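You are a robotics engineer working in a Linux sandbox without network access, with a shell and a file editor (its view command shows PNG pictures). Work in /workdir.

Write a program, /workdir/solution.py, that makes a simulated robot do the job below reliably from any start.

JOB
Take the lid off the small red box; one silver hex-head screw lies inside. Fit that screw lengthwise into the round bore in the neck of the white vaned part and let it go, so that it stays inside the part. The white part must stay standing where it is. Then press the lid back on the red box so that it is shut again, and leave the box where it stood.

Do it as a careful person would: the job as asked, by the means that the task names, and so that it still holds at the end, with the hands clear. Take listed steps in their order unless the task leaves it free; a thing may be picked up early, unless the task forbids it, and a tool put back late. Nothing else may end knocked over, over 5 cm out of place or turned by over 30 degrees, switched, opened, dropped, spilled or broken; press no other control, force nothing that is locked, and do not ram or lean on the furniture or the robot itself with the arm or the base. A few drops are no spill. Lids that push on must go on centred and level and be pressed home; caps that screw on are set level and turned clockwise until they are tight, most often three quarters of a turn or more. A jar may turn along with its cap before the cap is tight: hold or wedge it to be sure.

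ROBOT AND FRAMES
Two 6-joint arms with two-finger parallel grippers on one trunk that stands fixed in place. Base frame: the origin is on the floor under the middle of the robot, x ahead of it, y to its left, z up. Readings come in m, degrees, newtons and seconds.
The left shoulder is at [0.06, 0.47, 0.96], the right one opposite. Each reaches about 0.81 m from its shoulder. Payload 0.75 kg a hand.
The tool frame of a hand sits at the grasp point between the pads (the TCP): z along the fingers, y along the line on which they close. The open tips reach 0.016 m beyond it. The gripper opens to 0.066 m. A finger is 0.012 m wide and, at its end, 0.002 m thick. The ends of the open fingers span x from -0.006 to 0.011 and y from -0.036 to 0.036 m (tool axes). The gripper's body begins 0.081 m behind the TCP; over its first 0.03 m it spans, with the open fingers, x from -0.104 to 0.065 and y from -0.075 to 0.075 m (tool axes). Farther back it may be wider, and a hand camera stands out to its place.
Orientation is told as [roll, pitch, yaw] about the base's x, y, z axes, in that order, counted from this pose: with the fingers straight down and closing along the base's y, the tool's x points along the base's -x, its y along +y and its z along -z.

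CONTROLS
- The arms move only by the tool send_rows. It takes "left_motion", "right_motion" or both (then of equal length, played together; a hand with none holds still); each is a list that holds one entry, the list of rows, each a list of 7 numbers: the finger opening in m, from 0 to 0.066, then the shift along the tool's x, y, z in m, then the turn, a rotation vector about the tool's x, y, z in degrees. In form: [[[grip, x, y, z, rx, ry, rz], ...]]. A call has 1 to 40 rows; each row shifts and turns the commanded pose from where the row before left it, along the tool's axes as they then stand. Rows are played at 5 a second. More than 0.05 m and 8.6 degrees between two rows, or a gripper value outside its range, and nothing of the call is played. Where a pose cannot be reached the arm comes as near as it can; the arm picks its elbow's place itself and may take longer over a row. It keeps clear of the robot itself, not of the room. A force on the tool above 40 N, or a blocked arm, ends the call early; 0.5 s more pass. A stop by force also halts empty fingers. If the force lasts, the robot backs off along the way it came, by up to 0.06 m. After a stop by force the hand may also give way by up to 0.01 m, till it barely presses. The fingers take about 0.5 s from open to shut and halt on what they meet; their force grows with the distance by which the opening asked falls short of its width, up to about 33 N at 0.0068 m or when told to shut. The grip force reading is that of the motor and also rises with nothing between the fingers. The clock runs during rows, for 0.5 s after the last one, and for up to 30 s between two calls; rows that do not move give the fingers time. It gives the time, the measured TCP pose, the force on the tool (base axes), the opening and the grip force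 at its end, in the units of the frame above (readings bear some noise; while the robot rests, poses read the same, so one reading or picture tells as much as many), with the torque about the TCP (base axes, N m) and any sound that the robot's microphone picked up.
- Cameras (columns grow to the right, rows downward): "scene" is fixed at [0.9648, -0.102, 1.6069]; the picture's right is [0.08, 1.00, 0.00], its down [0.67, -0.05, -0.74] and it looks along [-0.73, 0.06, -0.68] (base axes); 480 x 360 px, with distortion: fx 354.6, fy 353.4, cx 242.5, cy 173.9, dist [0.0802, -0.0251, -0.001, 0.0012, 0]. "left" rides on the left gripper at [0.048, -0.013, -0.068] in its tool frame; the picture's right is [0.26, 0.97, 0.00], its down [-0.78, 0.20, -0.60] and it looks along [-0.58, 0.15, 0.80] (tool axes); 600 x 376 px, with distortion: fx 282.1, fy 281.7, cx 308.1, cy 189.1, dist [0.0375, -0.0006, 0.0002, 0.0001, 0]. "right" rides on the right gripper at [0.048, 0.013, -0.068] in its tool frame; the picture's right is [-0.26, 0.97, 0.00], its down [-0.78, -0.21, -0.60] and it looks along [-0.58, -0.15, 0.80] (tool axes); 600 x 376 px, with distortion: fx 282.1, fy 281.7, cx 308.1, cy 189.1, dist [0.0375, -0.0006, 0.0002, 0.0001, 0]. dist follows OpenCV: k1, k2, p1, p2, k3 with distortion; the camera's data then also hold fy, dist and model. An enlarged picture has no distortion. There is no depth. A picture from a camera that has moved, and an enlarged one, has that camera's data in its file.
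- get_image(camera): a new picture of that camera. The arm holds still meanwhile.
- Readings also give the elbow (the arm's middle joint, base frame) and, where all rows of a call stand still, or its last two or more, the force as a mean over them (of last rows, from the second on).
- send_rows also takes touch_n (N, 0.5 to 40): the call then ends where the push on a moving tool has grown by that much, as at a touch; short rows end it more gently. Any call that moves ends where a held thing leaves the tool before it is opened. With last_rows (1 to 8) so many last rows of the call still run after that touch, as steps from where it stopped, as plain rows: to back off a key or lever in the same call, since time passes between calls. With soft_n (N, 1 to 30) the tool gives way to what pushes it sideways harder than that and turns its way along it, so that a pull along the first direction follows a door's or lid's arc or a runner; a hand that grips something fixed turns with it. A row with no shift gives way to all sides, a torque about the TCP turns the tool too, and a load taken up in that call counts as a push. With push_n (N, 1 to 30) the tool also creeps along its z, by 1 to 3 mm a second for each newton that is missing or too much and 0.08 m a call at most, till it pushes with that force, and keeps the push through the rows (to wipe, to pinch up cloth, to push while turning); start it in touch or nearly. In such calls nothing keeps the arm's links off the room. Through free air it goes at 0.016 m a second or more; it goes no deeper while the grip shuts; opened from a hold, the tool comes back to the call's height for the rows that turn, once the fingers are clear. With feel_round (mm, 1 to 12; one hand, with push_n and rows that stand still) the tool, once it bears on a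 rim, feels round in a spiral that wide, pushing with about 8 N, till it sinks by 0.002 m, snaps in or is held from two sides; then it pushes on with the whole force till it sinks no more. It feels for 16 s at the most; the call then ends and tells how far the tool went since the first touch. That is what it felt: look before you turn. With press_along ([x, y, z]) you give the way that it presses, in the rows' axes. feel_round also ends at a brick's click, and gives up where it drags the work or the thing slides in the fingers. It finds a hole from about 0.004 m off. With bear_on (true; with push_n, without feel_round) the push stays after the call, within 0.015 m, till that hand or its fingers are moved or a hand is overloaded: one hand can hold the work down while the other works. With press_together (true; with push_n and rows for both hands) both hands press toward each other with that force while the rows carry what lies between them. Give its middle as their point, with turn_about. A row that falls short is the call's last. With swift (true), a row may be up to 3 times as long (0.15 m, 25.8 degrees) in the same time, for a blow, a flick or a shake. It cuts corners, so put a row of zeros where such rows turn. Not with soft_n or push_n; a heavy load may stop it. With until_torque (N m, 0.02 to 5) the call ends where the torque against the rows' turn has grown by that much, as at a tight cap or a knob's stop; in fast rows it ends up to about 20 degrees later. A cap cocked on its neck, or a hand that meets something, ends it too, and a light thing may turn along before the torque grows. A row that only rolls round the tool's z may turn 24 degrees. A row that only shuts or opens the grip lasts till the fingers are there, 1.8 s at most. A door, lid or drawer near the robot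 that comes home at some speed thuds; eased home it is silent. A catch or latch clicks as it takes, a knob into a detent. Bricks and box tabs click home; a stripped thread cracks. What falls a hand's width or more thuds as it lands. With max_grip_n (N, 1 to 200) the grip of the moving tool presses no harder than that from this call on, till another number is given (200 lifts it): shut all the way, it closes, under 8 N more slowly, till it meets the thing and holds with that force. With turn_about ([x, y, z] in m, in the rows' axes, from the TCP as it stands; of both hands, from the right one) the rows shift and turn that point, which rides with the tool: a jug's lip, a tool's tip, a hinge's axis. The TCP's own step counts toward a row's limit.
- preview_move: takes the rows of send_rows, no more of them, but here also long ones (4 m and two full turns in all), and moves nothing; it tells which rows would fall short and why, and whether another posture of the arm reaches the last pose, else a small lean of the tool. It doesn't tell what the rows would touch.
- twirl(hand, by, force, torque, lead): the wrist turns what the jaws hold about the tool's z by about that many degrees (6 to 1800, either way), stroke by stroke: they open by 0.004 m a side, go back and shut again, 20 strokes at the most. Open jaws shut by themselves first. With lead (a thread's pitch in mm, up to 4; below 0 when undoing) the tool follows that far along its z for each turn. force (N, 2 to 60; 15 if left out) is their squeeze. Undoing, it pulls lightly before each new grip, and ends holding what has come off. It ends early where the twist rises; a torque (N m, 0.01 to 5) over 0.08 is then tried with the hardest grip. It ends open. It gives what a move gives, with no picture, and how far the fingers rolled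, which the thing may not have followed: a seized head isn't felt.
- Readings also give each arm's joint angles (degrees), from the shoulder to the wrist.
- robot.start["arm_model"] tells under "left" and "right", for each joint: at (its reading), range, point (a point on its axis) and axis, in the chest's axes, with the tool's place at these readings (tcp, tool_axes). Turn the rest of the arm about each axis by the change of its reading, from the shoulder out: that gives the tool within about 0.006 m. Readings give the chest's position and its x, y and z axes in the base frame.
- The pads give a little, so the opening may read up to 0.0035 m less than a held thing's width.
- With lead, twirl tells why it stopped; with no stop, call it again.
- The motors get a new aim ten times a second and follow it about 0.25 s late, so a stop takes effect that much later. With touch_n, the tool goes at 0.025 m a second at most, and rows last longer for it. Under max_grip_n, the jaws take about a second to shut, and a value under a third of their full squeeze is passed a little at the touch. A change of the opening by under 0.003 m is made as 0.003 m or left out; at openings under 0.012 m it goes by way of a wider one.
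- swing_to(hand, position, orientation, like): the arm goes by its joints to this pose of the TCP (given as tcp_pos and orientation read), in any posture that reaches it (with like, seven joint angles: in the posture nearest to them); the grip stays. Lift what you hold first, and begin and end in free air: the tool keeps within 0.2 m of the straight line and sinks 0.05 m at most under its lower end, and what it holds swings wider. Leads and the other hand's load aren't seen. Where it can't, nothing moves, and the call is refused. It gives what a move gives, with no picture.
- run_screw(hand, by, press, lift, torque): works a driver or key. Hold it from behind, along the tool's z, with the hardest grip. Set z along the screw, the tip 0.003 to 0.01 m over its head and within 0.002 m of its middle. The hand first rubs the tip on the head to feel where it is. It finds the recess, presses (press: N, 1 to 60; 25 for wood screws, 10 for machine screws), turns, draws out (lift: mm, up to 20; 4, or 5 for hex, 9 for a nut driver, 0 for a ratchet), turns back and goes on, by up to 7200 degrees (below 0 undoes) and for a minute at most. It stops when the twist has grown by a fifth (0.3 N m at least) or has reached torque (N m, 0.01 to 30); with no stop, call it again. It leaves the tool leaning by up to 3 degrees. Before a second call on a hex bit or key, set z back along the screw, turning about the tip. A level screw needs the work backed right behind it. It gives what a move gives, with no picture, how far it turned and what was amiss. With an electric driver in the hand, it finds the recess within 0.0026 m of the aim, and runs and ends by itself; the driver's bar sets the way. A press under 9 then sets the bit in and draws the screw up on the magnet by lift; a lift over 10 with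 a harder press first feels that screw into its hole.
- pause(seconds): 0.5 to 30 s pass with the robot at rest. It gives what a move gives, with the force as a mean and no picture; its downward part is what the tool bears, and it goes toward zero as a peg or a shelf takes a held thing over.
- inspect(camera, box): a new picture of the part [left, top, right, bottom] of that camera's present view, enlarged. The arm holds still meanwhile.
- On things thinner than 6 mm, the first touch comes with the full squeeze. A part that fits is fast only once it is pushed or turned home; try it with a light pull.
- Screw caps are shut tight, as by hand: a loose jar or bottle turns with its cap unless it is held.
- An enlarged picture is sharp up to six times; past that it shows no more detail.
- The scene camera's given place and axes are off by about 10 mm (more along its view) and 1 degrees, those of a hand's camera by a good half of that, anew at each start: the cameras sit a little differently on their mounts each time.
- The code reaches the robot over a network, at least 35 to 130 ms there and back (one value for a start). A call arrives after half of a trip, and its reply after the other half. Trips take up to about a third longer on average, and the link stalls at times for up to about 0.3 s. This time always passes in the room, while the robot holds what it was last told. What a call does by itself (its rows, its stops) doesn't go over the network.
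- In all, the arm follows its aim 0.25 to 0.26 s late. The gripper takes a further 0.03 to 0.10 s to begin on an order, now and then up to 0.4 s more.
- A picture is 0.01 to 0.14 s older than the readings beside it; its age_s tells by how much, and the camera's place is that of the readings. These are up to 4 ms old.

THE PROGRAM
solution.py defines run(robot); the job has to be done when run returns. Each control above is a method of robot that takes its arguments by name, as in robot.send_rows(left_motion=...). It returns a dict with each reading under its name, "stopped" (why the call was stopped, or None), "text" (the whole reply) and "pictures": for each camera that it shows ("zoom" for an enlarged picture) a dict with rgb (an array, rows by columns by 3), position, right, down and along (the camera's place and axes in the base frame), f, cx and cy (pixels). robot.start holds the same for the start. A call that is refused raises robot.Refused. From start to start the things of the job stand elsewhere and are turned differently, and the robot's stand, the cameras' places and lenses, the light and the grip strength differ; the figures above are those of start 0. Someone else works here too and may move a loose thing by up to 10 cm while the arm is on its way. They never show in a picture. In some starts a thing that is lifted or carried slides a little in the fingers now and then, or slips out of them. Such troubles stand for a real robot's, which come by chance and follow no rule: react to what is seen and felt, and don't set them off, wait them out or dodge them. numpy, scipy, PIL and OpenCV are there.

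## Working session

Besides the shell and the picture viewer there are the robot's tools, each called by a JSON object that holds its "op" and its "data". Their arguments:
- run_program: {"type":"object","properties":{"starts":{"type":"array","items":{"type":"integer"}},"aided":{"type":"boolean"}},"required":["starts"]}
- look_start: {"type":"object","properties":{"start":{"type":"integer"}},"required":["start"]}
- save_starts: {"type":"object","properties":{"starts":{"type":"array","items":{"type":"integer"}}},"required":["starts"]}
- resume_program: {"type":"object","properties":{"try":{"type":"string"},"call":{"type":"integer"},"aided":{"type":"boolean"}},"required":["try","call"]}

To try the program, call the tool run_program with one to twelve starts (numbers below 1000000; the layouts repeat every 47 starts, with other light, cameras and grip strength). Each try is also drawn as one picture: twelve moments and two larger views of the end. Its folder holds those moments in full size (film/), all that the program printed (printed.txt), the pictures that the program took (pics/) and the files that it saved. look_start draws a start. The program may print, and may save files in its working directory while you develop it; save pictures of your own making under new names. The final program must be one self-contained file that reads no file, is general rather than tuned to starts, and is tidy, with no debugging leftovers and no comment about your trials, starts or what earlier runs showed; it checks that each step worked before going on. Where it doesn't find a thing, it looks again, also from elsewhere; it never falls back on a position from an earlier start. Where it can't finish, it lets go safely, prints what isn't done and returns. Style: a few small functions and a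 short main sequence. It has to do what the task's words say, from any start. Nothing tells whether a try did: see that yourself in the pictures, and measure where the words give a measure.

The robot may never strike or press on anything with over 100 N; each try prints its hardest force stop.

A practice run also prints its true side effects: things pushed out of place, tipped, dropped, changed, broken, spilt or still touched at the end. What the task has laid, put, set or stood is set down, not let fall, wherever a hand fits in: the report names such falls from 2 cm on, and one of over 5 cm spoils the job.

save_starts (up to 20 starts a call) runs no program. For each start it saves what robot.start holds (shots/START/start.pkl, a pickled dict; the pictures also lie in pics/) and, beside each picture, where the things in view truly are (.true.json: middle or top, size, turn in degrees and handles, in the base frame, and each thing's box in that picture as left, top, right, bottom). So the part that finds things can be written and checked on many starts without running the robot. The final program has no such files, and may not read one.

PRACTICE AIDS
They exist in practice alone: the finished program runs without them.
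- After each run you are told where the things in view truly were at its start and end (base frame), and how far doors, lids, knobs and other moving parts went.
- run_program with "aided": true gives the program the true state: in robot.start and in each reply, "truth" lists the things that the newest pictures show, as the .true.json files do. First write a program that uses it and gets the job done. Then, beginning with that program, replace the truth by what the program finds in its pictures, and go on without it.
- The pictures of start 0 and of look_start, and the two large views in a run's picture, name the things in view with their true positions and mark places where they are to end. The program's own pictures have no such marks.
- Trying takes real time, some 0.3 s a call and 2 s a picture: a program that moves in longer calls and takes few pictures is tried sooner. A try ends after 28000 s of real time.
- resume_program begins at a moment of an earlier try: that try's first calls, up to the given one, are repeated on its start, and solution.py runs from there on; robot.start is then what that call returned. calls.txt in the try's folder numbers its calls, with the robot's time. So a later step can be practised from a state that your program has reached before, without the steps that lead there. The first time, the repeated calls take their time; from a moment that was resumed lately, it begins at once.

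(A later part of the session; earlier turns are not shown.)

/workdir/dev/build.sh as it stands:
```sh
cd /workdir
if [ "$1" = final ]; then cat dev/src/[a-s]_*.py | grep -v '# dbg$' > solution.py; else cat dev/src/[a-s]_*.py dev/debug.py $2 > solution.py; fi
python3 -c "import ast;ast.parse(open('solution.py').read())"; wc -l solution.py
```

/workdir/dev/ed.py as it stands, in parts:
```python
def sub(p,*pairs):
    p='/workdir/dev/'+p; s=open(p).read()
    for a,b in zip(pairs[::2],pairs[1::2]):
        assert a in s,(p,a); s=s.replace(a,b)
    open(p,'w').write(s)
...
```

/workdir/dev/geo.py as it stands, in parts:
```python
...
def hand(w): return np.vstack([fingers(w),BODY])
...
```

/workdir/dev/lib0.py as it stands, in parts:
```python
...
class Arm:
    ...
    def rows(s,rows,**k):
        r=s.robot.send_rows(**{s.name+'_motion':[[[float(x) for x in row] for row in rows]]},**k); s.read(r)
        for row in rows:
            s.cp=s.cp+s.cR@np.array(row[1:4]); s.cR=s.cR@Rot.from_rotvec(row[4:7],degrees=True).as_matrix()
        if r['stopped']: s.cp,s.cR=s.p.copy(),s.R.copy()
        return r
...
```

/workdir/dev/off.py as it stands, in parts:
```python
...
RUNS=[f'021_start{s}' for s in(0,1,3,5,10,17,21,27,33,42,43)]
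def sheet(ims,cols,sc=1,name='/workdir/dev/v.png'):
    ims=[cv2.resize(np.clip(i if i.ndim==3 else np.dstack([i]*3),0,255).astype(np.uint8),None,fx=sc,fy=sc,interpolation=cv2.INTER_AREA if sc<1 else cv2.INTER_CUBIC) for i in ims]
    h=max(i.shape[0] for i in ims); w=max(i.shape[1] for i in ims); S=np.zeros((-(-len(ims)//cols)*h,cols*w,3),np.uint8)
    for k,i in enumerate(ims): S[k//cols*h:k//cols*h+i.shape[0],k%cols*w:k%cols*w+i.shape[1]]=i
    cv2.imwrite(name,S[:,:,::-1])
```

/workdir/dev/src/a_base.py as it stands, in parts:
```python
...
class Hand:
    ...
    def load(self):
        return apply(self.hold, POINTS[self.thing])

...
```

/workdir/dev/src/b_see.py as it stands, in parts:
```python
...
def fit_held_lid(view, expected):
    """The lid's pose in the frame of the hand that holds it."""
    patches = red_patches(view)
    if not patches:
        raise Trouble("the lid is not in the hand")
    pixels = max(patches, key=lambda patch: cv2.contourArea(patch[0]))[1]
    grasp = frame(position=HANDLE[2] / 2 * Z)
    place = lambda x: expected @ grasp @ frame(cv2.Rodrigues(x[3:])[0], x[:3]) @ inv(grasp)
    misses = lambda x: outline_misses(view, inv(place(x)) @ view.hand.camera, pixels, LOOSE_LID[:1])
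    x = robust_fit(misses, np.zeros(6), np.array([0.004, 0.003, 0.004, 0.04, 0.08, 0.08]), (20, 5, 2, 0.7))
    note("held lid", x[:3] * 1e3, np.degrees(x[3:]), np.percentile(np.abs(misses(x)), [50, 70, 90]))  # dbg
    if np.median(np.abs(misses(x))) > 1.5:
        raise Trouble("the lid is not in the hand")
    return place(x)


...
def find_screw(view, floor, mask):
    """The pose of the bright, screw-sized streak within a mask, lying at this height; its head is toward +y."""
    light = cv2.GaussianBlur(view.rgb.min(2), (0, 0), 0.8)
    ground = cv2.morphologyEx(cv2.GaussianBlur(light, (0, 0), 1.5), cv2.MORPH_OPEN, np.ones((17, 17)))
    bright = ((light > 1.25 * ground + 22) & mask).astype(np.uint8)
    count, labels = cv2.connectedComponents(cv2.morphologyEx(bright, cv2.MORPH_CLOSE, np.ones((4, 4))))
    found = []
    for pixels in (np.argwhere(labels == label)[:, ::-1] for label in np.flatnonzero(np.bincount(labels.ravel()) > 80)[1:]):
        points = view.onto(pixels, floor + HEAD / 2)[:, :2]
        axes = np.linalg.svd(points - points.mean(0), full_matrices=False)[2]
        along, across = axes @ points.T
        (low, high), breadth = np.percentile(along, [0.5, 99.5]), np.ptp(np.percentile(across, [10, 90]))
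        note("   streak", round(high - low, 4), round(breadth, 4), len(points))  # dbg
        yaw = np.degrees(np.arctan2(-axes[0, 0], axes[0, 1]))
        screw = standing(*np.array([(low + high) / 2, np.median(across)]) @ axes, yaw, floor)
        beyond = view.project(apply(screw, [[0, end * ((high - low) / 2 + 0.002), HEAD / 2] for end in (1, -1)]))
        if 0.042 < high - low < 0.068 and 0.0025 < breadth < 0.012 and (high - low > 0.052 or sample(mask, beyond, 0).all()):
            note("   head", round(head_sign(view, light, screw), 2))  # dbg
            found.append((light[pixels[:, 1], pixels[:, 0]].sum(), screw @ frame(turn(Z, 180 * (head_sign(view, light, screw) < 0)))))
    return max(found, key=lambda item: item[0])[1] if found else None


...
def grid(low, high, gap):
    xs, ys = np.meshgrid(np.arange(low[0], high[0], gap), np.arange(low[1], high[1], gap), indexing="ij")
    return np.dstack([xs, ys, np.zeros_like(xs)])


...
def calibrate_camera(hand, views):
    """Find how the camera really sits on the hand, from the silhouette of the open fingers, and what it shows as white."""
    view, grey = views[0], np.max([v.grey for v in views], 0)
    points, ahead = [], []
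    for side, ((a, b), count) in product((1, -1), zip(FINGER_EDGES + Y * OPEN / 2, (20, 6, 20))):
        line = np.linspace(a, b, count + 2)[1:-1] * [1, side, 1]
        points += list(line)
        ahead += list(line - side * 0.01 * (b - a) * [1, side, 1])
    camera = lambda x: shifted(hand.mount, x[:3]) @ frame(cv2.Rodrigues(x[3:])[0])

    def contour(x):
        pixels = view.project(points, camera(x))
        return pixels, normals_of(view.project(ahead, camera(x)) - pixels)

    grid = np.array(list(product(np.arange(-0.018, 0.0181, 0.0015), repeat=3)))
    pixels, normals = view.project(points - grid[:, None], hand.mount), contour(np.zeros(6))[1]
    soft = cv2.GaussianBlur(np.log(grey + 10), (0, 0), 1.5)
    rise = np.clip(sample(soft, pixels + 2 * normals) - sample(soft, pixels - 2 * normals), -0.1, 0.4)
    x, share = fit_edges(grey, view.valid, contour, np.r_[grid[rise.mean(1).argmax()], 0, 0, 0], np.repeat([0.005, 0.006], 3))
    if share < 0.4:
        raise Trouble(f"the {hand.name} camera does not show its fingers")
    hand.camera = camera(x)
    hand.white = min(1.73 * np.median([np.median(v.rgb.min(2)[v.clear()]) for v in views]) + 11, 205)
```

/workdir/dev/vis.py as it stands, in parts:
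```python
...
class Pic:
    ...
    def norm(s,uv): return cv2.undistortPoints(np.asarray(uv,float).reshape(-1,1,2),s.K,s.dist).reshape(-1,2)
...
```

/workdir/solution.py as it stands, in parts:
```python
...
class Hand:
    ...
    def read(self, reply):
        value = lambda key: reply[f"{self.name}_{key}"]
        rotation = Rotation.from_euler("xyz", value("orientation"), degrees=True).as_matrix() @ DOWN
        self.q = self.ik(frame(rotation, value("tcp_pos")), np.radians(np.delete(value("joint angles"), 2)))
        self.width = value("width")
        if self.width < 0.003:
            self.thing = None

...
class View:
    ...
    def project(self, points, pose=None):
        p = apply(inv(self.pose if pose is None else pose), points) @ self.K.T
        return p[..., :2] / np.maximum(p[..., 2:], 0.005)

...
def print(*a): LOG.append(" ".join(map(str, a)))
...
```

```bash
cd /workdir && sed -n 335,357p dev/src/a_base.py && sed -n 1,60p dev/src/b_see.py && cat dev/debug.py dev/ed.py dev/show.sh dev/sum.py && which pyflakes; python3 -c "import pyflakes" ; ls runs | tail -5
```

```text
def sample(image, pixels, order=1):
    return map_coordinates(image.astype(np.float32), [pixels[..., 1], pixels[..., 0]], order=order)


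def normals_of(tangents):
    return tangents[..., ::-1] * [1, -1] / (norm(tangents, axis=-1, keepdims=True) + 1e-9)


def fit_edges(grey, usable, contour, x, spread):
    """Adjust x till a contour lies on dark-to-bright edges; gives x and the share of it that does."""
    guess = x
    for reach in (5, 3, 2):
        pixels, normals = contour(x)
        probes = pixels[:, None] + normals[:, None] * np.arange(-reach, reach + 0.1, 0.25)[:, None]
        rise = sample(grey, probes + 0.7 * normals[:, None]) - sample(grey, probes - 0.7 * normals[:, None])
        found = probes[np.arange(len(pixels)), rise.argmax(1)]
        good = (rise.max(1) > 4) & (sample(usable, probes, 0).min(1) > 0)
        misses = lambda y: ((contour(y)[0] - found) * normals).sum(1)[good]
        x = least_squares(lambda y: np.r_[misses(y), 0.5 * (y - guess) / spread], x,
                          loss="cauchy", f_scale=0.5, x_scale=spread, max_nfev=15).x
    return x, (np.abs(misses(x)) < 0.8).sum() / len(pixels)


# ---------------------------------------------------------------- the red box and its lid

def slab(half_x, half_y, radius, heights):
    """The corners of an upright block with rounded vertical edges."""
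    angles = np.linspace(0, np.pi / 2, 4)
    corner = np.c_[half_x + radius * (np.cos(angles) - 1), half_y + radius * (np.sin(angles) - 1)]
    return np.array([[sx * x, sy * y, z] for (x, y), sx, sy, z in product(corner, (1, -1), (1, -1), heights)])


OPEN_BOX = [np.vstack([slab(*BOX[:2] - inset, 0.008 - inset, [z]) for inset, z in
                       ((0.0011, 0.0015), (0, 0.009), (0, BOX[2] - 0.0022), (0.0022, BOX[2]))])]
LOOSE_LID = [slab(*LID[:2], 0.0016, (0, LID[2])), slab(*HANDLE[:2], 0.002, (LID[2], HANDLE[2] - 0.0005))]
SHUT_BOX = OPEN_BOX + [part + BOX[2] * Z for part in LOOSE_LID]


def redness(view):
    """How red each pixel is once the colour cast is taken out, and the mask of the red ones."""
    rgb = cv2.GaussianBlur(view.rgb, (0, 0), 0.7)
    plain = rgb[(rgb.max(2) < 1.7 * rgb.min(2)) & (rgb[..., 1] > 25)]
    if len(plain) > 500:
        rgb = rgb / np.median(plain / plain[:, 1:2], axis=0)
    red = rgb[..., 0] - rgb[..., 1]
    mask = (red > 0.36 * rgb[..., 0]) & (red > 14) & (rgb[..., 0] > 1.15 * rgb[..., 2])
    return red, cv2.morphologyEx(mask.astype(np.uint8), cv2.MORPH_OPEN, np.ones((3, 3), np.uint8))


def red_patches(view, hidden=()):
    """Each sizeable red patch: its convex hull, and those points of its outline that are true edges."""
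    (red, mask), clear, patches = redness(view), view.clear(hidden), []
    legible = clear & (cv2.erode(cv2.blur(view.rgb[..., 0], (3, 3)), np.ones((9, 9))) > 10)    # black may be red in shadow
    for contour in cv2.findContours(mask * clear, cv2.RETR_EXTERNAL, cv2.CHAIN_APPROX_NONE)[0]:
        if cv2.contourArea(contour) < 400:
            continue
        hull, pixels = cv2.convexHull(contour), contour[:, 0].astype(float)
        normals = -normals_of(np.roll(pixels, -3, 0) - np.roll(pixels, 3, 0))
        probes = pixels[:, None] + normals[:, None] * np.arange(-3, 3.1, 0.25)[:, None]
        levels = sample(red, probes)
        inside = np.clip((levels - levels[:, -1:]) / (levels[:, :1] - levels[:, -1:] + 1e-6), 0, 1).mean(1)
        edge = pixels + normals * (6.25 * inside - 2.58)[:, None]
        dent = np.array([cv2.pointPolygonTest(hull, tuple(p), True) for p in pixels])
        good = (levels[:, 0] - levels[:, -1] > 14) & (sample(legible, probes[:, -1], 0) > 0) & (dent < 2)
        if good.sum() > 30:
            patches.append((hull[:, 0], edge[good][::1 + good.sum() // 150]))
    return patches


def outline_misses(view, camera, pixels, shape):
    """Signed distances in pixels from the red silhouette of a shape, seen from a camera pose in its frame."""
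    def misses(part):
        corners = view.project(part, camera)
        hull = corners[cv2.convexHull(corners.astype(np.float32), returnPoints=False)[:, 0]]
        normals = normals_of(np.roll(hull, -1, 0) - hull)
        return (pixels @ normals.T - (hull * normals).sum(1)).max(1)

    return np.min([misses(part) for part in shape], 0)


def robust_fit(misses, x, spread, scales):
    guess = x


import time, pickle
np.set_printoptions(precision=1, suppress=True, linewidth=220)
class Watch:
    def __init__(s, robot):
        s.robot, s.start, s.Refused, s.truth, s.t, s.n, s.pics = robot, robot.start, robot.Refused, {}, 0, 0, []
        s.states = {}; s.take(robot.start)
    def take(s, r):
        s.t = r.get("time_s", s.t)
        for k in s.truth: s.truth[k]["old"] = "~"
        for t in r.get("truth", []) or []: s.truth[t["name"]] = dict(t, old="")
        for l in r["text"].splitlines():
            if not l.startswith(("left_", "right_", "chest", "time_s", "truth", "arm_model")) and s.n and "picture" not in l and "joints allow" not in l and "so far" not in l and l != "taken": print("   TEXT", s.n, l[:260])
    def __getattr__(s, k):
        def f(**a):
            before = cell_state(); r = getattr(s.robot, k)(**a); s.n += 1; s.take(r); s.states[s.n] = dict(before, call=k, force=[r.get(h + "_contact_force") for h in ("left", "right")], truth={k: dict(v) for k, v in s.truth.items()}); return r
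        return f
def watch(robot):
    global W
    W = Watch(robot); return W
import builtins
LOG = []
def print(*a): LOG.append(" ".join(map(str, a)))
def note(*a): print("%3d" % W.n, *a)
_init = Cell.__init__
def _keep(self, robot):
    global CELL_; _init(self, robot); CELL_ = self
Cell.__init__ = _keep
def cell_state():
    c = CELL_
    return dict(box=c.box, lid=c.lid, mouth=c.mouth, shut=c.shut, home=c.home, hands=[dict(q=h.q, error=h.error, usual_error=h.usual_error, camera=h.camera, thing=h.thing, hold=h.hold, width=h.width, grip=h.grip) for h in c.hands])
def state():
    out = []
    for k, n in (("parts box", "B"), ("parts box lid", "L"), ("boxed bolt", "S"), ("calibration master", "W")):
        t = W.truth.get(k)
        if t: out.append("%s%s(%.1f %.1f %.1f y%d t%d)" % (n, t["old"], *(np.array(t["centre"]) * 1e3), t["yaw"], t["tilt"]))
    return " ".join(out)
def off_truth(name, pose):
    t = W.truth.get({"box": "parts box", "lid": "parts box lid"}[name])
    return t and ("off", (pose[:2, 3] - t["centre"][:2]) * 1e3)
def snapshot(cell, hand=None):
    if W.truth: W.get_image(camera=hand.name if hand else "scene")
_look = Hand.look
def _logged(self):
    p = self.call("get_image", camera=self.name)["pictures"][self.name]
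    W.pics.append(dict(n=W.n, hand=self.name, pic=p, q=self.q, width=self.width, error=self.error, usual=self.usual_error, camera=self.camera, truth={k: dict(v) for k, v in W.truth.items()}))
    return View(p, self)
Hand.look = _logged
_run = run
def run(robot):
    t = time.process_time()
    try: _run(robot)
    finally:
        print("cpu", round(time.process_time() - t), "sim", W.t, "calls", W.n)
        pickle.dump((dict(robot.start), W.pics), open("looks.pkl", "wb"))
        pickle.dump((W.states, CELL_.free, CELL_.tall), open("states.pkl", "wb"))
        open("log.txt", "w").write("\n".join(LOG) + "\n")
        builtins.print("\n".join(l[:110] for l in LOG if not l.lstrip()[:1].isdigit() and "TEXT" not in l), "|", state())
def true_offset(box):
    b, l = W.truth.get("parts box"), W.truth.get("parts box lid")
    return b and l and ("true", (box[:3, :3].T @ (np.array(l["centre"]) - b["centre"]))[:2] * 1e3, l["yaw"] - b["yaw"], l["tilt"])
def sub(p,*pairs):
    p='/workdir/dev/'+p; s=open(p).read()
    for a,b in zip(pairs[::2],pairs[1::2]):
        assert a in s,(p,a); s=s.replace(a,b)
    open(p,'w').write(s)
def cut(p,a,b,new):
    p='/workdir/dev/'+p; s=open(p).read(); i=s.index(a); j=s.index(b,i) if b else len(s)
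    open(p,'w').write(s[:i]+new+s[j:])
# usage: show.sh RUN START [pattern to drop]
grep -v "streak\|  head \| mouth\|route${3:+\|$3}" /workdir/runs/$1_start$2/log.txt | sed 's/\.0\b//g; s/  */ /g' | cut -c1-${W:-170}
import glob,re,sys,numpy as np
for f in sorted(glob.glob(f'/workdir/runs/{sys.argv[1]}_*/log.txt'),key=lambda f:int(re.search(r'start(\d+)',f)[1])):
    L=open(f).read().splitlines(); s=int(re.search(r'start(\d+)',f)[1]); B=lambda l:np.array(re.search(r'B~?\((\S+) (\S+) (\S+)',l).groups(),float)
    rounds=[]
    for l in L:
        if 'pry from' in l: rounds.append([B(l)])
        elif re.search(r'\d+ +(pry|drawn|drawing)',l) and rounds: rounds[-1].append(B(l))
    n=lambda p:sum(bool(re.search(p,l)) for l in L)
    pr=' '.join('%d:%.0f/%.0f'%(len(r)-3,max(np.linalg.norm((b-rounds[0][0])[:2]) for b in r),np.linalg.norm((r[-1]-r[-2])[:2])) for r in rounds)
    print(s,s%47,'pry',pr,'press',n(' pressed'),'carry',n(' carry'),'glance',[int(l.split()[2]) for l in L if ' glance' in l and int(l.split()[2])>15],'nomouth',n('no mouth'),'caution',n('caution'),'held',[re.search(r'held lid (\[.*?\])',l)[1].replace(' ',',').replace(',,',',') for l in L if 'held lid' in l],'trouble',n(r'^\w+: '))
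131_start174
131_start175
132_start168
132_start174
132_start175which: no pyflakes in (/usr/local/sbin:/usr/local/bin:/usr/sbin:/usr/bin:/sbin:/bin)
Traceback (most recent call last):
  File "<string>", line 1, in <module>
    import pyflakes
ModuleNotFoundError: No module named 'pyflakes'
```

```bash
cd /workdir && cp -r dev/src dev/src_bak9 && python3 - <<'E'
exec(open('/workdir/dev/ed.py').read())
sub('src/b_see.py','''    count, labels = cv2.connectedComponents(cv2.morphologyEx(bright, cv2.MORPH_CLOSE, np.ones((4, 4))))
''','''    labels = cv2.connectedComponents(cv2.morphologyEx(bright, cv2.MORPH_CLOSE, np.ones((4, 4))))[1]
''','''    grid = np.array(list(product(np.arange(-0.018, 0.0181, 0.0015), repeat=3)))
    pixels, normals = view.project(points - grid[:, None], hand.mount)''','''    shifts = np.array(list(product(np.arange(-0.018, 0.0181, 0.0015), repeat=3)))
    pixels, normals = view.project(points - shifts[:, None], hand.mount)''','np.r_[grid[rise.mean(1).argmax()], 0, 0, 0]','np.r_[shifts[rise.mean(1).argmax()], 0, 0, 0]')
E
bash dev/build.sh final && grep -n "note(\|state(\|dbg" solution.py; python3 - <<'E'
import ast,re,collections
src=open('/workdir/solution.py').read(); t=ast.parse(src)
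words=collections.Counter(re.findall(r'\w+',src))
for n in ast.walk(t):
    if isinstance(n,(ast.FunctionDef,ast.ClassDef)) and words[n.name]<2: print('unused def',n.name)
for n in t.body:
    if isinstance(n,(ast.Import,ast.ImportFrom)):
        for a in n.names:
            if words[(a.asname or a.name)]<2: print('unused import',a.name)
    if isinstance(n,ast.Assign):
        for m in ast.walk(n):
            if isinstance(m,ast.Name) and isinstance(m.ctx,ast.Store) and words[m.id]<2: print('unused const',m.id)
for f in ast.walk(t):
    if isinstance(f,ast.FunctionDef):
        st={m.id for m in ast.walk(f) if isinstance(m,ast.Name) and isinstance(m.ctx,ast.Store)}|{a.arg for a in f.args.args}
        ld={m.id for m in ast.walk(f) if isinstance(m,ast.Name) and isinstance(m.ctx,ast.Load)}
        if st-ld-{'_'}: print(f.name,st-ld-{'_'})
print(max(map(len,src.splitlines())), sum(len(l)>130 for l in src.splitlines()))
E
```

```text
1637 solution.py
unused def run
154 19
```

{"op": "run_program", "data": {"starts": [200,201,202,203,204,205,206,207,208,209]}}

```text
start 200: the program ran to its end; ended at 487 s after 279 calls; force stops 0; side effects: none; picture: runs/133_start200/film.png
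truly, at the start (base frame, m): parts box middle [0.48, -0.15, 0.802], turned -90.0 degrees; calibration master middle [0.442, 0.026, 0.86], turned 72.0 degrees; wing nut middle [0.42, 0.2, 0.79], turned -90.0 degrees; parts box lid middle [0.48, -0.15, 0.835], turned -90.0 degrees; data plug middle [0.65, 0.276, 1.226], turned -120.0 degrees
truly, at the end (base frame, m): parts box middle [0.484, -0.152, 0.802], turned -89.0 degrees; calibration master middle [0.442, 0.026, 0.86], turned 72.0 degrees; wing nut middle [0.42, 0.2, 0.79], turned -90.0 degrees; green data cable middle [0.654, 0.341, 1.241]; data plug middle [0.65, 0.276, 1.226], turned -120.0 degrees; parts box lid middle [0.484, -0.152, 0.835], turned -89.0 degrees; trigger plug middle [0.659, 0.281, 1.268], turned -120.0 degrees; camera box data socket middle [0.679, 0.259, 1.226], slid to -0.0 (shut 0.0, open 0.0); black link cable middle [0.707, 0.439, 1.161]
truly, parts that move: camera box data socket slides from 0 (shut) to 0 (open) mm: -0 at the start, -0 to -0 on the way, -0 at the end

start 201: the program ran to its end; ended at 351 s after 162 calls; force stops 0; side effects: none; picture: runs/133_start201/film.png
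truly, at the start (base frame, m): parts box middle [0.43, -0.134, 0.802], turned -90.0 degrees; calibration master middle [0.496, 0.136, 0.86], turned -8.0 degrees; parts box lid middle [0.43, -0.134, 0.835], turned -90.0 degrees; wing nut middle [0.37, 0.216, 0.79], turned -90.0 degrees; swirler casting middle [0.61, -0.135, 0.86], turned 170.0 degrees; swirler casting middle [0.62, 0.005, 0.86], turned -170.0 degrees
truly, at the end (base frame, m): parts box middle [0.436, -0.139, 0.802], turned -86.0 degrees; calibration master middle [0.496, 0.136, 0.86], turned -7.0 degrees; parts box lid middle [0.436, -0.139, 0.835], turned -86.0 degrees

start 202: the program ran to its end; ended at 437 s after 220 calls; force stops 0; side effects: none; picture: runs/133_start202/film.png
truly, at the start (base frame, m): parts box middle [0.43, -0.016, 0.802], turned -90.0 degrees; calibration master middle [0.494, 0.152, 0.86], turned 61.0 degrees; data plug middle [0.6, 0.226, 1.226], turned -120.0 degrees; green data cable middle [0.604, 0.291, 1.241]; parts box lid middle [0.43, -0.016, 0.835], turned -90.0 degrees; wing nut middle [0.37, 0.334, 0.79], turned -90.0 degrees; swirler casting middle [0.62, -0.045, 0.86], turned -170.0 degrees; swirler casting middle [0.61, -0.185, 0.86], turned 170.0 degrees
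truly, at the end (base frame, m): parts box middle [0.433, -0.018, 0.802], turned -90.0 degrees; calibration master middle [0.494, 0.152, 0.86], turned 61.0 degrees; green data cable middle [0.604, 0.291, 1.241]; data plug middle [0.6, 0.226, 1.226], turned -120.0 degrees
truly, parts that move: camera box data socket slides from 0 (shut) to 0 (open) mm: -0 at the start, -0 to -0 on the way, -0 at the end

start 203: the program ran to its end; ended at 482 s after 293 calls; force stops 0; side effects: none; picture: runs/133_start203/film.png
truly, at the start (base frame, m): parts box middle [0.43, -0.094, 0.802], turned -90.0 degrees; calibration master middle [0.446, 0.051, 0.86], turned 53.0 degrees; parts box lid middle [0.43, -0.094, 0.835], turned -90.0 degrees; wing nut middle [0.37, 0.256, 0.79], turned -90.0 degrees; swirler casting middle [0.62, 0.055, 0.86], turned -170.0 degrees; swirler casting middle [0.61, -0.085, 0.86], turned 170.0 degrees
truly, at the end (base frame, m): parts box middle [0.429, -0.094, 0.802], turned -91.0 degrees; calibration master middle [0.446, 0.051, 0.86], turned 53.0 degrees; wing nut middle [0.37, 0.256, 0.79], turned -90.0 degrees; parts box lid middle [0.429, -0.094, 0.835], turned -90.0 degrees

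start 204: the program ran to its end; ended at 423 s after 220 calls; force stops 0; side effects: none; picture: runs/133_start204/film.png
truly, at the start (base frame, m): parts box middle [0.43, -0.062, 0.802], turned -90.0 degrees; calibration master middle [0.537, 0.125, 0.86], turned 56.0 degrees; parts box lid middle [0.43, -0.062, 0.835], turned -90.0 degrees; data plug middle [0.6, 0.226, 1.226], turned -120.0 degrees; wing nut middle [0.37, 0.288, 0.79], turned -90.0 degrees; camera box data socket middle [0.629, 0.209, 1.226], slid to -0.0 (shut 0.0, open 0.0); trigger plug middle [0.609, 0.231, 1.268], turned -120.0 degrees; green data cable middle [0.604, 0.291, 1.241]; grey trigger cable middle [0.604, 0.282, 1.27]; swirler casting middle [0.61, -0.185, 0.86], turned 170.0 degrees; swirler casting middle [0.62, -0.045, 0.86], turned -170.0 degrees
truly, at the end (base frame, m): parts box middle [0.431, -0.063, 0.802], turned -90.0 degrees; calibration master middle [0.537, 0.125, 0.86], turned 55.0 degrees; green data cable middle [0.604, 0.291, 1.241]; wing nut middle [0.37, 0.288, 0.79], turned -90.0 degrees; data plug middle [0.6, 0.226, 1.226], turned -120.0 degrees; grey trigger cable middle [0.604, 0.282, 1.27]; trigger plug middle [0.609, 0.231, 1.268], turned -120.0 degrees; camera box data socket middle [0.629, 0.209, 1.226], slid to -0.0 (shut 0.0, open 0.0); parts box lid middle [0.431, -0.063, 0.835], turned -90.0 degrees
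truly, parts that move: camera box data socket slides from 0 (shut) to 0 (open) mm: -0 at the start, -0 to -0 on the way, -0 at the end; camera box trigger socket slides from 0 (shut) to 0 (open) mm: 0 at the start, 0 to 0 on the way, 0 at the end

start 205: the program ran to its end; ended at 382 s after 185 calls; force stops 0; side effects: none; picture: runs/133_start205/film.png
truly, at the start (base frame, m): parts box middle [0.43, -0.092, 0.802], turned -90.0 degrees; calibration master middle [0.332, 0.146, 0.86], turned 17.0 degrees; parts box lid middle [0.43, -0.092, 0.835], turned -90.0 degrees; wing nut middle [0.37, 0.258, 0.79], turned -90.0 degrees; swirler casting middle [0.61, -0.085, 0.86], turned 170.0 degrees; swirler casting middle [0.62, 0.055, 0.86], turned -170.0 degrees
truly, at the end (base frame, m): parts box middle [0.431, -0.091, 0.802], turned -90.0 degrees; calibration master middle [0.332, 0.146, 0.86], turned 17.0 degrees; parts box lid middle [0.431, -0.091, 0.835], turned -90.0 degrees

start 206: the program ran to its end; ended at 401 s after 188 calls; force stops 0; side effects: none; picture: runs/133_start206/film.png
truly, at the start (base frame, m): parts box middle [0.43, 0.057, 0.802], turned -90.0 degrees; calibration master middle [0.422, 0.201, 0.86], turned 54.0 degrees; data plug middle [0.6, 0.226, 1.226], turned -120.0 degrees; green data cable middle [0.604, 0.291, 1.241]; trigger plug middle [0.609, 0.231, 1.268], turned -120.0 degrees; parts box lid middle [0.43, 0.057, 0.835], turned -90.0 degrees; grey trigger cable middle [0.604, 0.282, 1.27]; wing nut middle [0.37, 0.407, 0.79], turned -90.0 degrees; swirler casting middle [0.62, -0.045, 0.86], turned -170.0 degrees; swirler casting middle [0.61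, -0.185, 0.86], turned 170.0 degrees
truly, at the end (base frame, m): parts box middle [0.434, 0.067, 0.802], turned -91.0 degrees; calibration master middle [0.422, 0.201, 0.86], turned 54.0 degrees; wing nut middle [0.37, 0.407, 0.79], turned -90.0 degrees; green data cable middle [0.604, 0.291, 1.241]; data plug middle [0.6, 0.226, 1.226], turned -120.0 degrees; grey trigger cable middle [0.604, 0.282, 1.27]; trigger plug middle [0.609, 0.231, 1.268], turned -120.0 degrees; parts box lid middle [0.434, 0.067, 0.835], turned -91.0 degrees
truly, parts that move: camera box data socket slides from 0 (shut) to 0 (open) mm: -0 at the start, -0 to -0 on the way, -0 at the end; spray can button slides from 0 (shut) to 4 (open) mm: -0 at the start, -0 to -0 on the way, -0 at the end

start 207: the program ran to its end; ended at 473 s after 259 calls; force stops 0; side effects: none; picture: runs/133_start207/film.png
truly, at the start (base frame, m): parts box middle [0.43, -0.167, 0.802], turned -90.0 degrees; calibration master middle [0.476, 0.05, 0.86], turned -176.0 degrees; parts box lid middle [0.43, -0.167, 0.835], turned -90.0 degrees; wing nut middle [0.37, 0.183, 0.79], turned -90.0 degrees; swirler casting middle [0.62, 0.055, 0.86], turned -170.0 degrees; swirler casting middle [0.61, -0.085, 0.86], turned 170.0 degrees
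truly, at the end (base frame, m): parts box middle [0.432, -0.167, 0.802], turned -90.0 degrees; calibration master middle [0.476, 0.05, 0.86], turned -176.0 degrees; parts box lid middle [0.432, -0.167, 0.835], turned -90.0 degrees

start 208: the program ran to its end; ended at 420 s after 210 calls; force stops 0; side effects: none; picture: runs/133_start208/film.png
truly, at the start (base frame, m): parts box middle [0.38, -0.098, 0.802], turned -90.0 degrees; calibration master middle [0.377, 0.101, 0.86], turned 51.0 degrees; parts box lid middle [0.38, -0.098, 0.835], turned -90.0 degrees; data plug middle [0.55, 0.276, 1.226], turned -120.0 degrees; trigger plug middle [0.559, 0.281, 1.268], turned -120.0 degrees; wing nut middle [0.32, 0.252, 0.79], turned -90.0 degrees; swirler casting middle [0.57, 0.005, 0.86], turned -170.0 degrees; green data cable middle [0.554, 0.341, 1.241]; grey trigger cable middle [0.554, 0.332, 1.27]; swirler casting middle [0.56, -0.135, 0.86], turned 170.0 degrees
truly, at the end (base frame, m): parts box middle [0.38, -0.099, 0.802], turned -90.0 degrees; calibration master middle [0.376, 0.178, 0.86], turned 51.0 degrees; green data cable middle [0.554, 0.341, 1.241]; data plug middle [0.55, 0.276, 1.226], turned -120.0 degrees; grey trigger cable middle [0.554, 0.332, 1.27]; trigger plug middle [0.559, 0.281, 1.268], turned -120.0 degrees; parts box lid middle [0.38, -0.099, 0.835], turned -90.0 degrees
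take_lid_off: the white part has been moved

start 209: the program ran to its end; ended at 428 s after 192 calls; force stops 0; side effects: none; picture: runs/133_start209/film.png
truly, at the start (base frame, m): parts box middle [0.41, -0.05, 0.802], turned -90.0 degrees; calibration master middle [0.477, 0.222, 0.86], turned 85.0 degrees; parts box lid middle [0.41, -0.05, 0.835], turned -90.0 degrees; data plug middle [0.55, 0.276, 1.226], turned -120.0 degrees; trigger plug middle [0.559, 0.281, 1.268], turned -120.0 degrees; green data cable middle [0.554, 0.341, 1.241]; grey trigger cable middle [0.554, 0.332, 1.27]; wing nut middle [0.35, 0.3, 0.79], turned -90.0 degrees; swirler casting middle [0.56, -0.135, 0.86], turned 170.0 degrees; swirler casting middle [0.57, 0.005, 0.86], turned -170.0 degrees
truly, at the end (base frame, m): parts box middle [0.406, -0.048, 0.802], turned -90.0 degrees; calibration master middle [0.477, 0.222, 0.86], turned 85.0 degrees; green data cable middle [0.554, 0.341, 1.241]; data plug middle [0.55, 0.276, 1.226], turned -120.0 degrees; grey trigger cable middle [0.554, 0.332, 1.27]; trigger plug middle [0.559, 0.281, 1.268], turned -120.0 degrees; wing nut middle [0.35, 0.3, 0.79], turned -90.0 degrees; parts box lid middle [0.406, -0.048, 0.835], turned -90.0 degrees
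```

View /workdir/runs/133_start202/film.png

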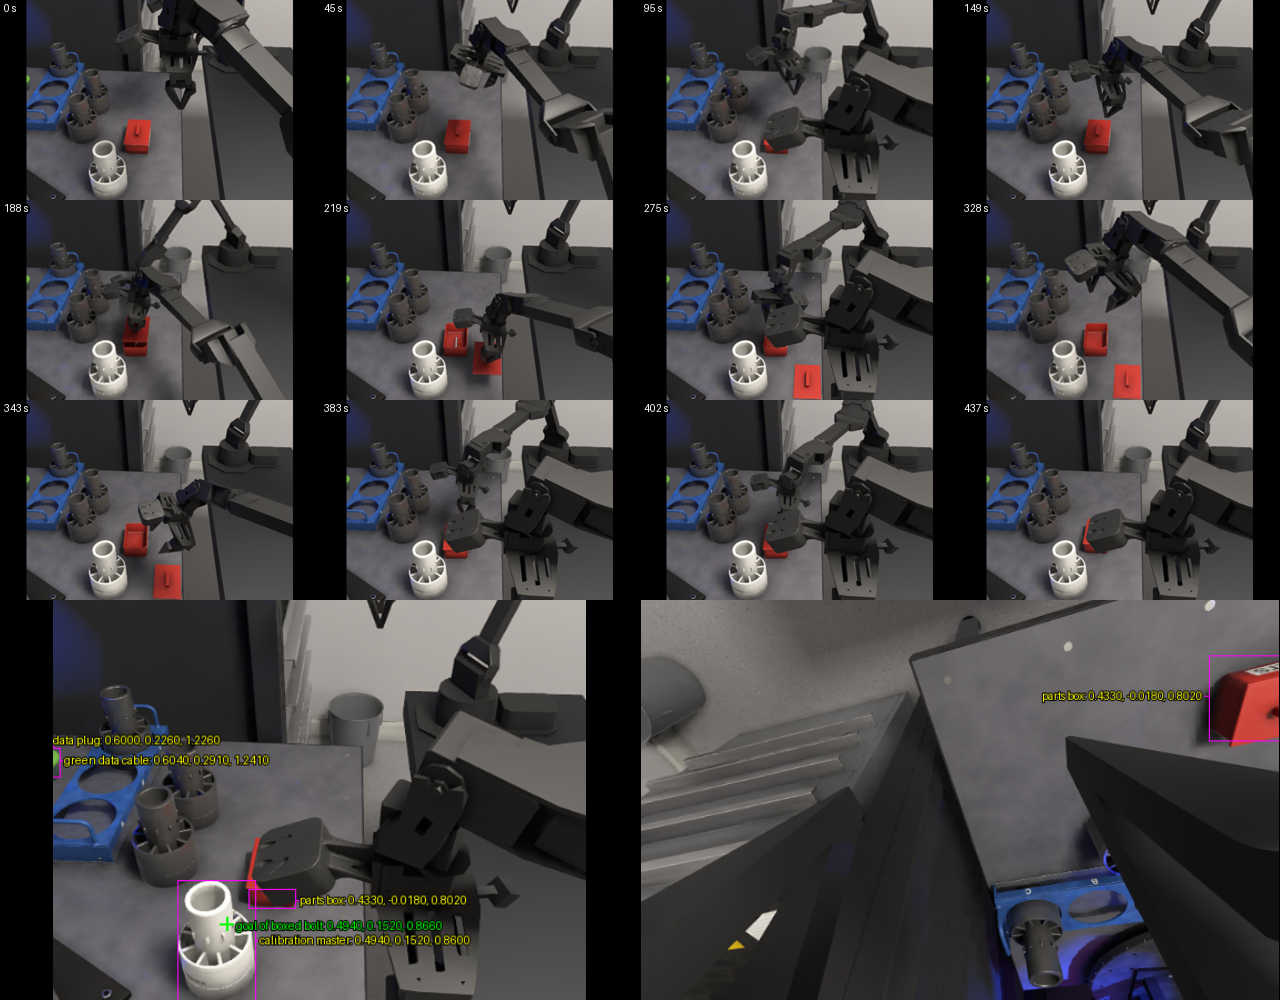

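```bash
cd /workdir; ls runs/133_start202 runs/133_start202/film runs/133_start202/pics | head -120; tail -30 runs/133_start202/calls.txt | cut -c1-200; cat runs/133_start20*/printed.txt
```

```text
runs/133_start202:
calls.txt
film
film.png
pics
printed.txt
solution.py

runs/133_start202/film:
00_0s.png
01_45s.png
02_95s.png
03_149s.png
04_188s.png
05_219s.png
06_275s.png
07_328s.png
08_343s.png
09_383s.png
10_402s.png
11_437s.png

runs/133_start202/pics:
000_left.json
000_left.png
000_right.json
000_right.png
000_scene.json
000_scene.png
005_left.json
005_left.png
007_left.json
007_left.png
010_left.json
010_left.png
014_right.json
014_right.png
016_right.json
016_right.png
019_right.json
019_right.png
023_left.json
023_left.png
026_left.json
026_left.png
030_left.json
030_left.png
033_left.json
033_left.png
037_left.json
037_left.png
042_right.json
042_right.png
046_right.json
046_right.png
050_right.json
050_right.png
054_right.json
054_right.png
057_right.json
057_right.png
063_left.json
063_left.png
065_scene.json
065_scene.png
067_scene.json
067_scene.png
069_scene.json
069_scene.png
071_left.json
071_left.png
083_right.json
083_right.png
106_scene.json
106_scene.png
108_scene.json
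108_scene.png
110_scene.json
110_scene.png
112_scene.json
112_scene.png
122_right.json
122_right.png
126_right.json
126_right.png
128_scene.json
128_scene.png
130_scene.json
130_scene.png
132_right.json
132_right.png
145_scene.json
145_scene.png
147_scene.json
147_scene.png
149_scene.json
149_scene.png
151_scene.json
151_scene.png
153_scene.json
153_scene.png
155_right.json
155_right.png
157_scene.json
157_scene.png
159_scene.json
159_scene.png
161_right.json
161_right.png
175_right.json
175_right.png
180_left.json
180_left.png
182_scene.json
182_scene.png
184_scene.json
184_scene.png
186_scene.json
186_scene.png
188_left.json
191 391.0 s send_rows
192 398.3 s send_rows
193 398.4 s get_image
194 399.5 s send_rows
195 399.6 s get_image
196 400.8 s send_rows
197 400.9 s get_image
198 401.9 s send_rows
199 402.0 s get_image
200 402.8 s send_rows
201 402.9 s get_image
202 404.1 s send_rows
203 404.9 s send_rows
204 406.3 s send_rows
205 407.1 s send_rows
206 408.6 s send_rows
207 409.5 s send_rows
208 410.5 s send_rows
209 411.5 s send_rows
210 412.2 s send_rows
211 413.2 s send_rows
212 414.6 s send_rows
213 421.3 s send_rows
214 427.8 s send_rows
215 427.9 s get_image
216 428.6 s send_rows
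217 428.7 s get_image
218 435.4 s send_rows
219 436.2 s swing_to
220 437.0 s swing_to
take_lid_off: the white part has been moved
```

```bash
cd /workdir && cat runs/133_start202/pics/161_right.json | head -c 700; echo; cat > dev/verify.py <<'E'
"""usage: verify.py RUN  start:mouthx,mouthy ...   sheet of: screw in box | over bore | after release | last look at the box"""
import glob,json,sys,re,numpy as np,cv2
run=sys.argv[1]; rows=[]
for arg in sys.argv[2:]:
    s,m=arg.split(':'); mouth=np.array([*map(float,m.split(',')),0.94]); pics=[]
    for f in sorted(glob.glob(f'/workdir/runs/{run}_start{s}/pics/*.json'),key=lambda f:int(f.split('/')[-1].split('_')[0])):
        if 'scene' in f or 'true' in f: continue
        j=json.load(open(f)); pics.append((f[:-5]+'.png',j))
    def proj(j,p):
        d=p-np.array(j['position']); z=d@j['along']; return np.array([j['cx']+j['f']*(d@j['right'])/z,j['cy']+j['f']*(d@j['down'])/z]),np.linalg.norm(d)
    near=[(f,j) for f,j in pics if abs(proj(j,mouth)[1]-0.18)<0.022 and abs(proj(j,mouth)[0]-[300,188]).max()<190]
    tiles=[]
    for f,j in near[-2:]+pics[-1:]:
        im=cv2.imread(f); im=(255*(im/255)**0.7).astype(np.uint8); im=cv2.resize(im,(420,263),interpolation=cv2.INTER_AREA)
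        cv2.putText(im,s+' '+f.split('/')[-1][:-4],(4,14),0,0.5,(0,255,255),1); tiles.append(im)
    rows.append(np.hstack([np.zeros((263,420,3),np.uint8)]*(3-len(tiles))+tiles))
cv2.imwrite('/workdir/dev/v.png',np.vstack(rows))
E
python3 dev/verify.py 133 200:.442,.026 201:.496,.136 202:.494,.152 203:.446,.051 204:.537,.125
```

```text
{"position": [0.4017, 0.0331, 1.0399], "right": [0.9089, -0.3247, -0.2618], "down": [-0.4139, -0.7798, -0.4695], "along": [-0.0517, 0.5351, -0.8432], "f": 282.1, "cx": 308.1, "cy": 189.1, "fy": 281.7, "dist": [0.0375, -0.0006, 0.0002, 0.0001, 0], "model": "radial", "age_s": 0.023}
```

View /workdir/dev/v.png

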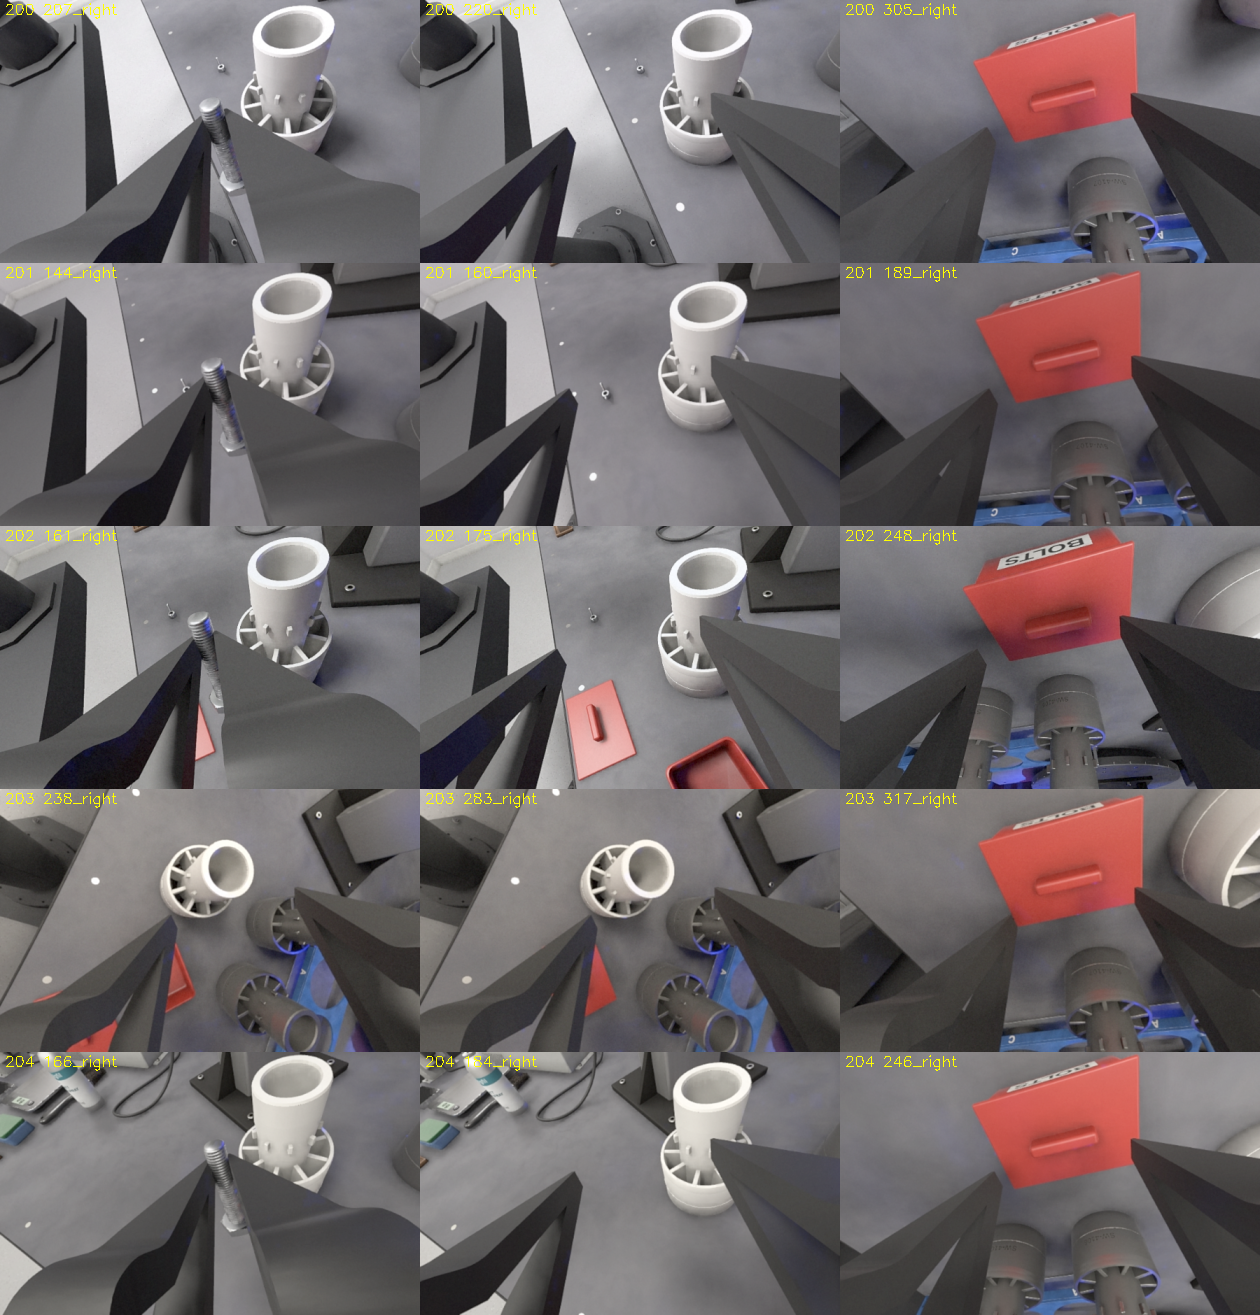

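```bash
cd /workdir && python3 - <<'E'
s=open('dev/verify.py').read()
s=s.replace("<190]\n","<190]\n    pairs=[[a,b] for a,b in zip(near,near[1:]) if np.linalg.norm(np.subtract(a[1]['position'],b[1]['position']))<0.02 and int(b[0].split('/')[-1][:3])-int(a[0].split('/')[-1][:3])<30]\n    near=pairs[-1] if pairs else near\n")
open('dev/verify.py','w').write(s)
E
python3 dev/verify.py 133 203:.446,.051 205:.332,.146 206:.422,.201 207:.476,.05 208:.376,.178 209:.477,.222
```

```text
(no output)
```

View /workdir/dev/v.png

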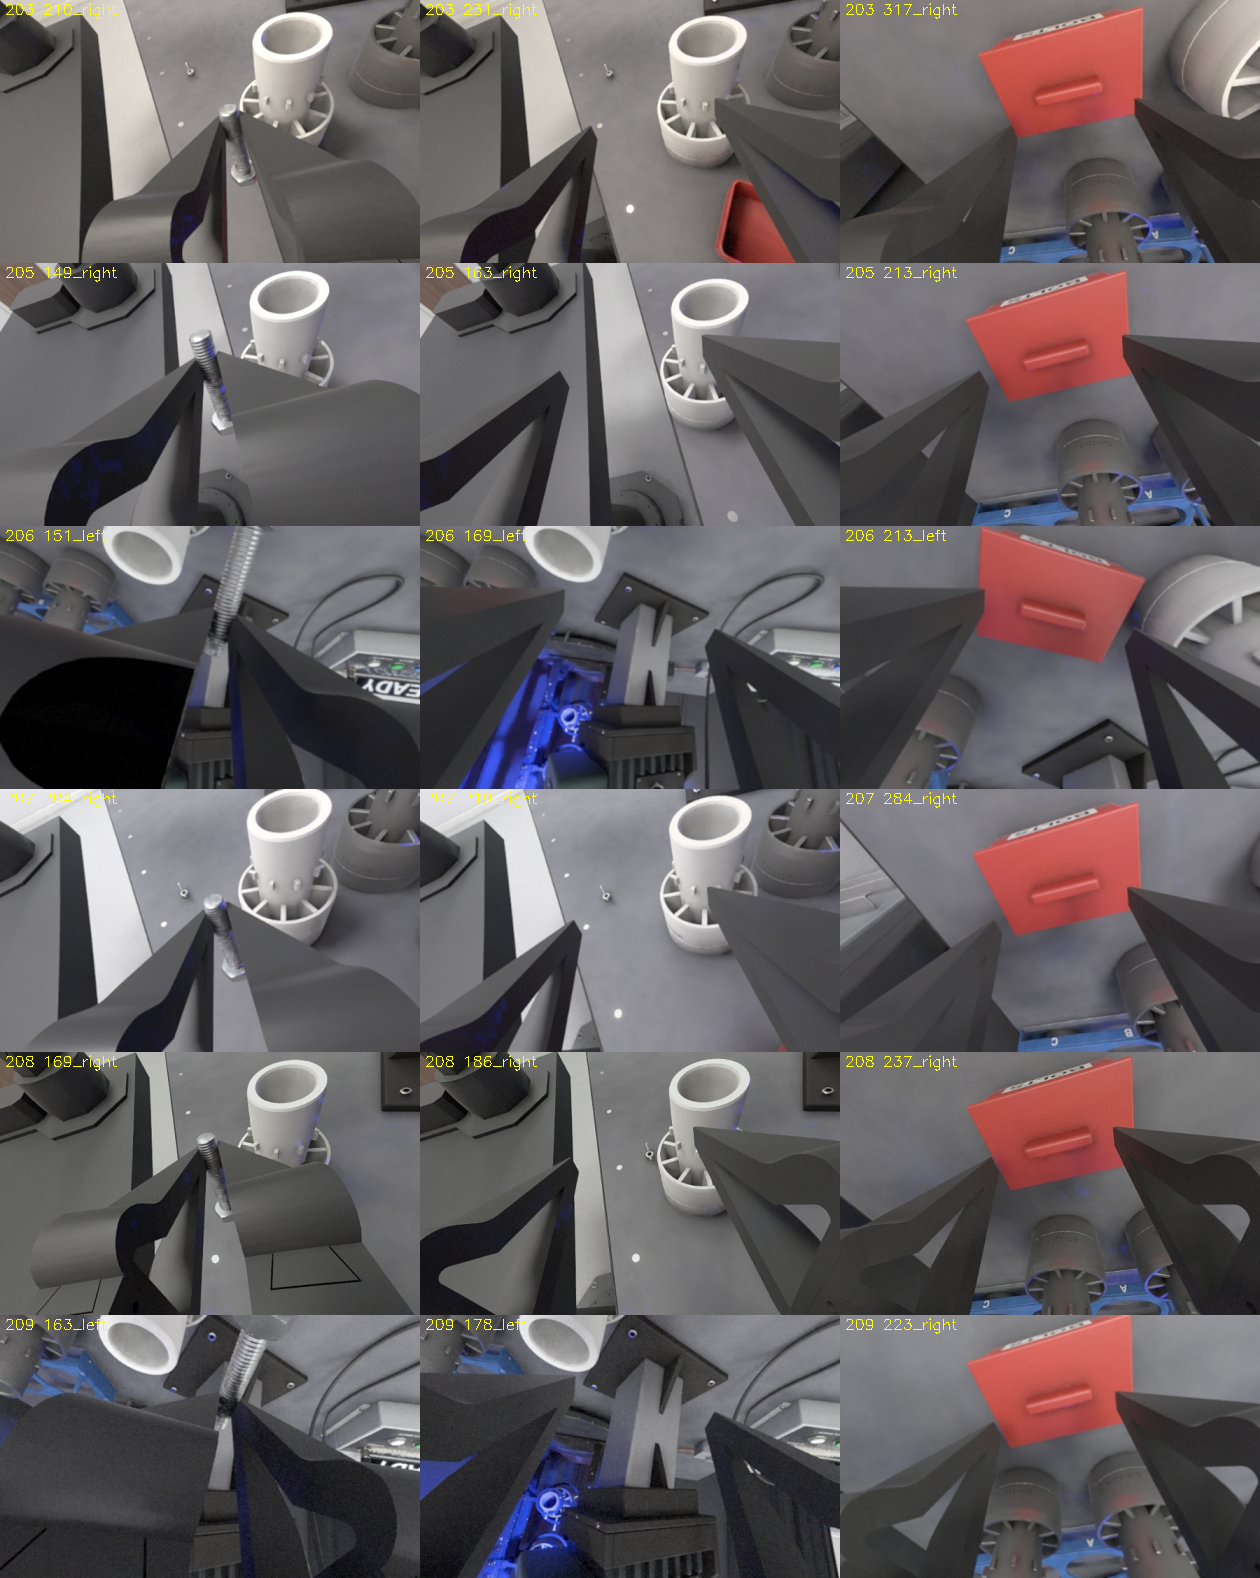

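```bash
cd /workdir && cp solution.py dev/final_133.py && bash dev/build.sh
```

```text
1736 solution.py
```

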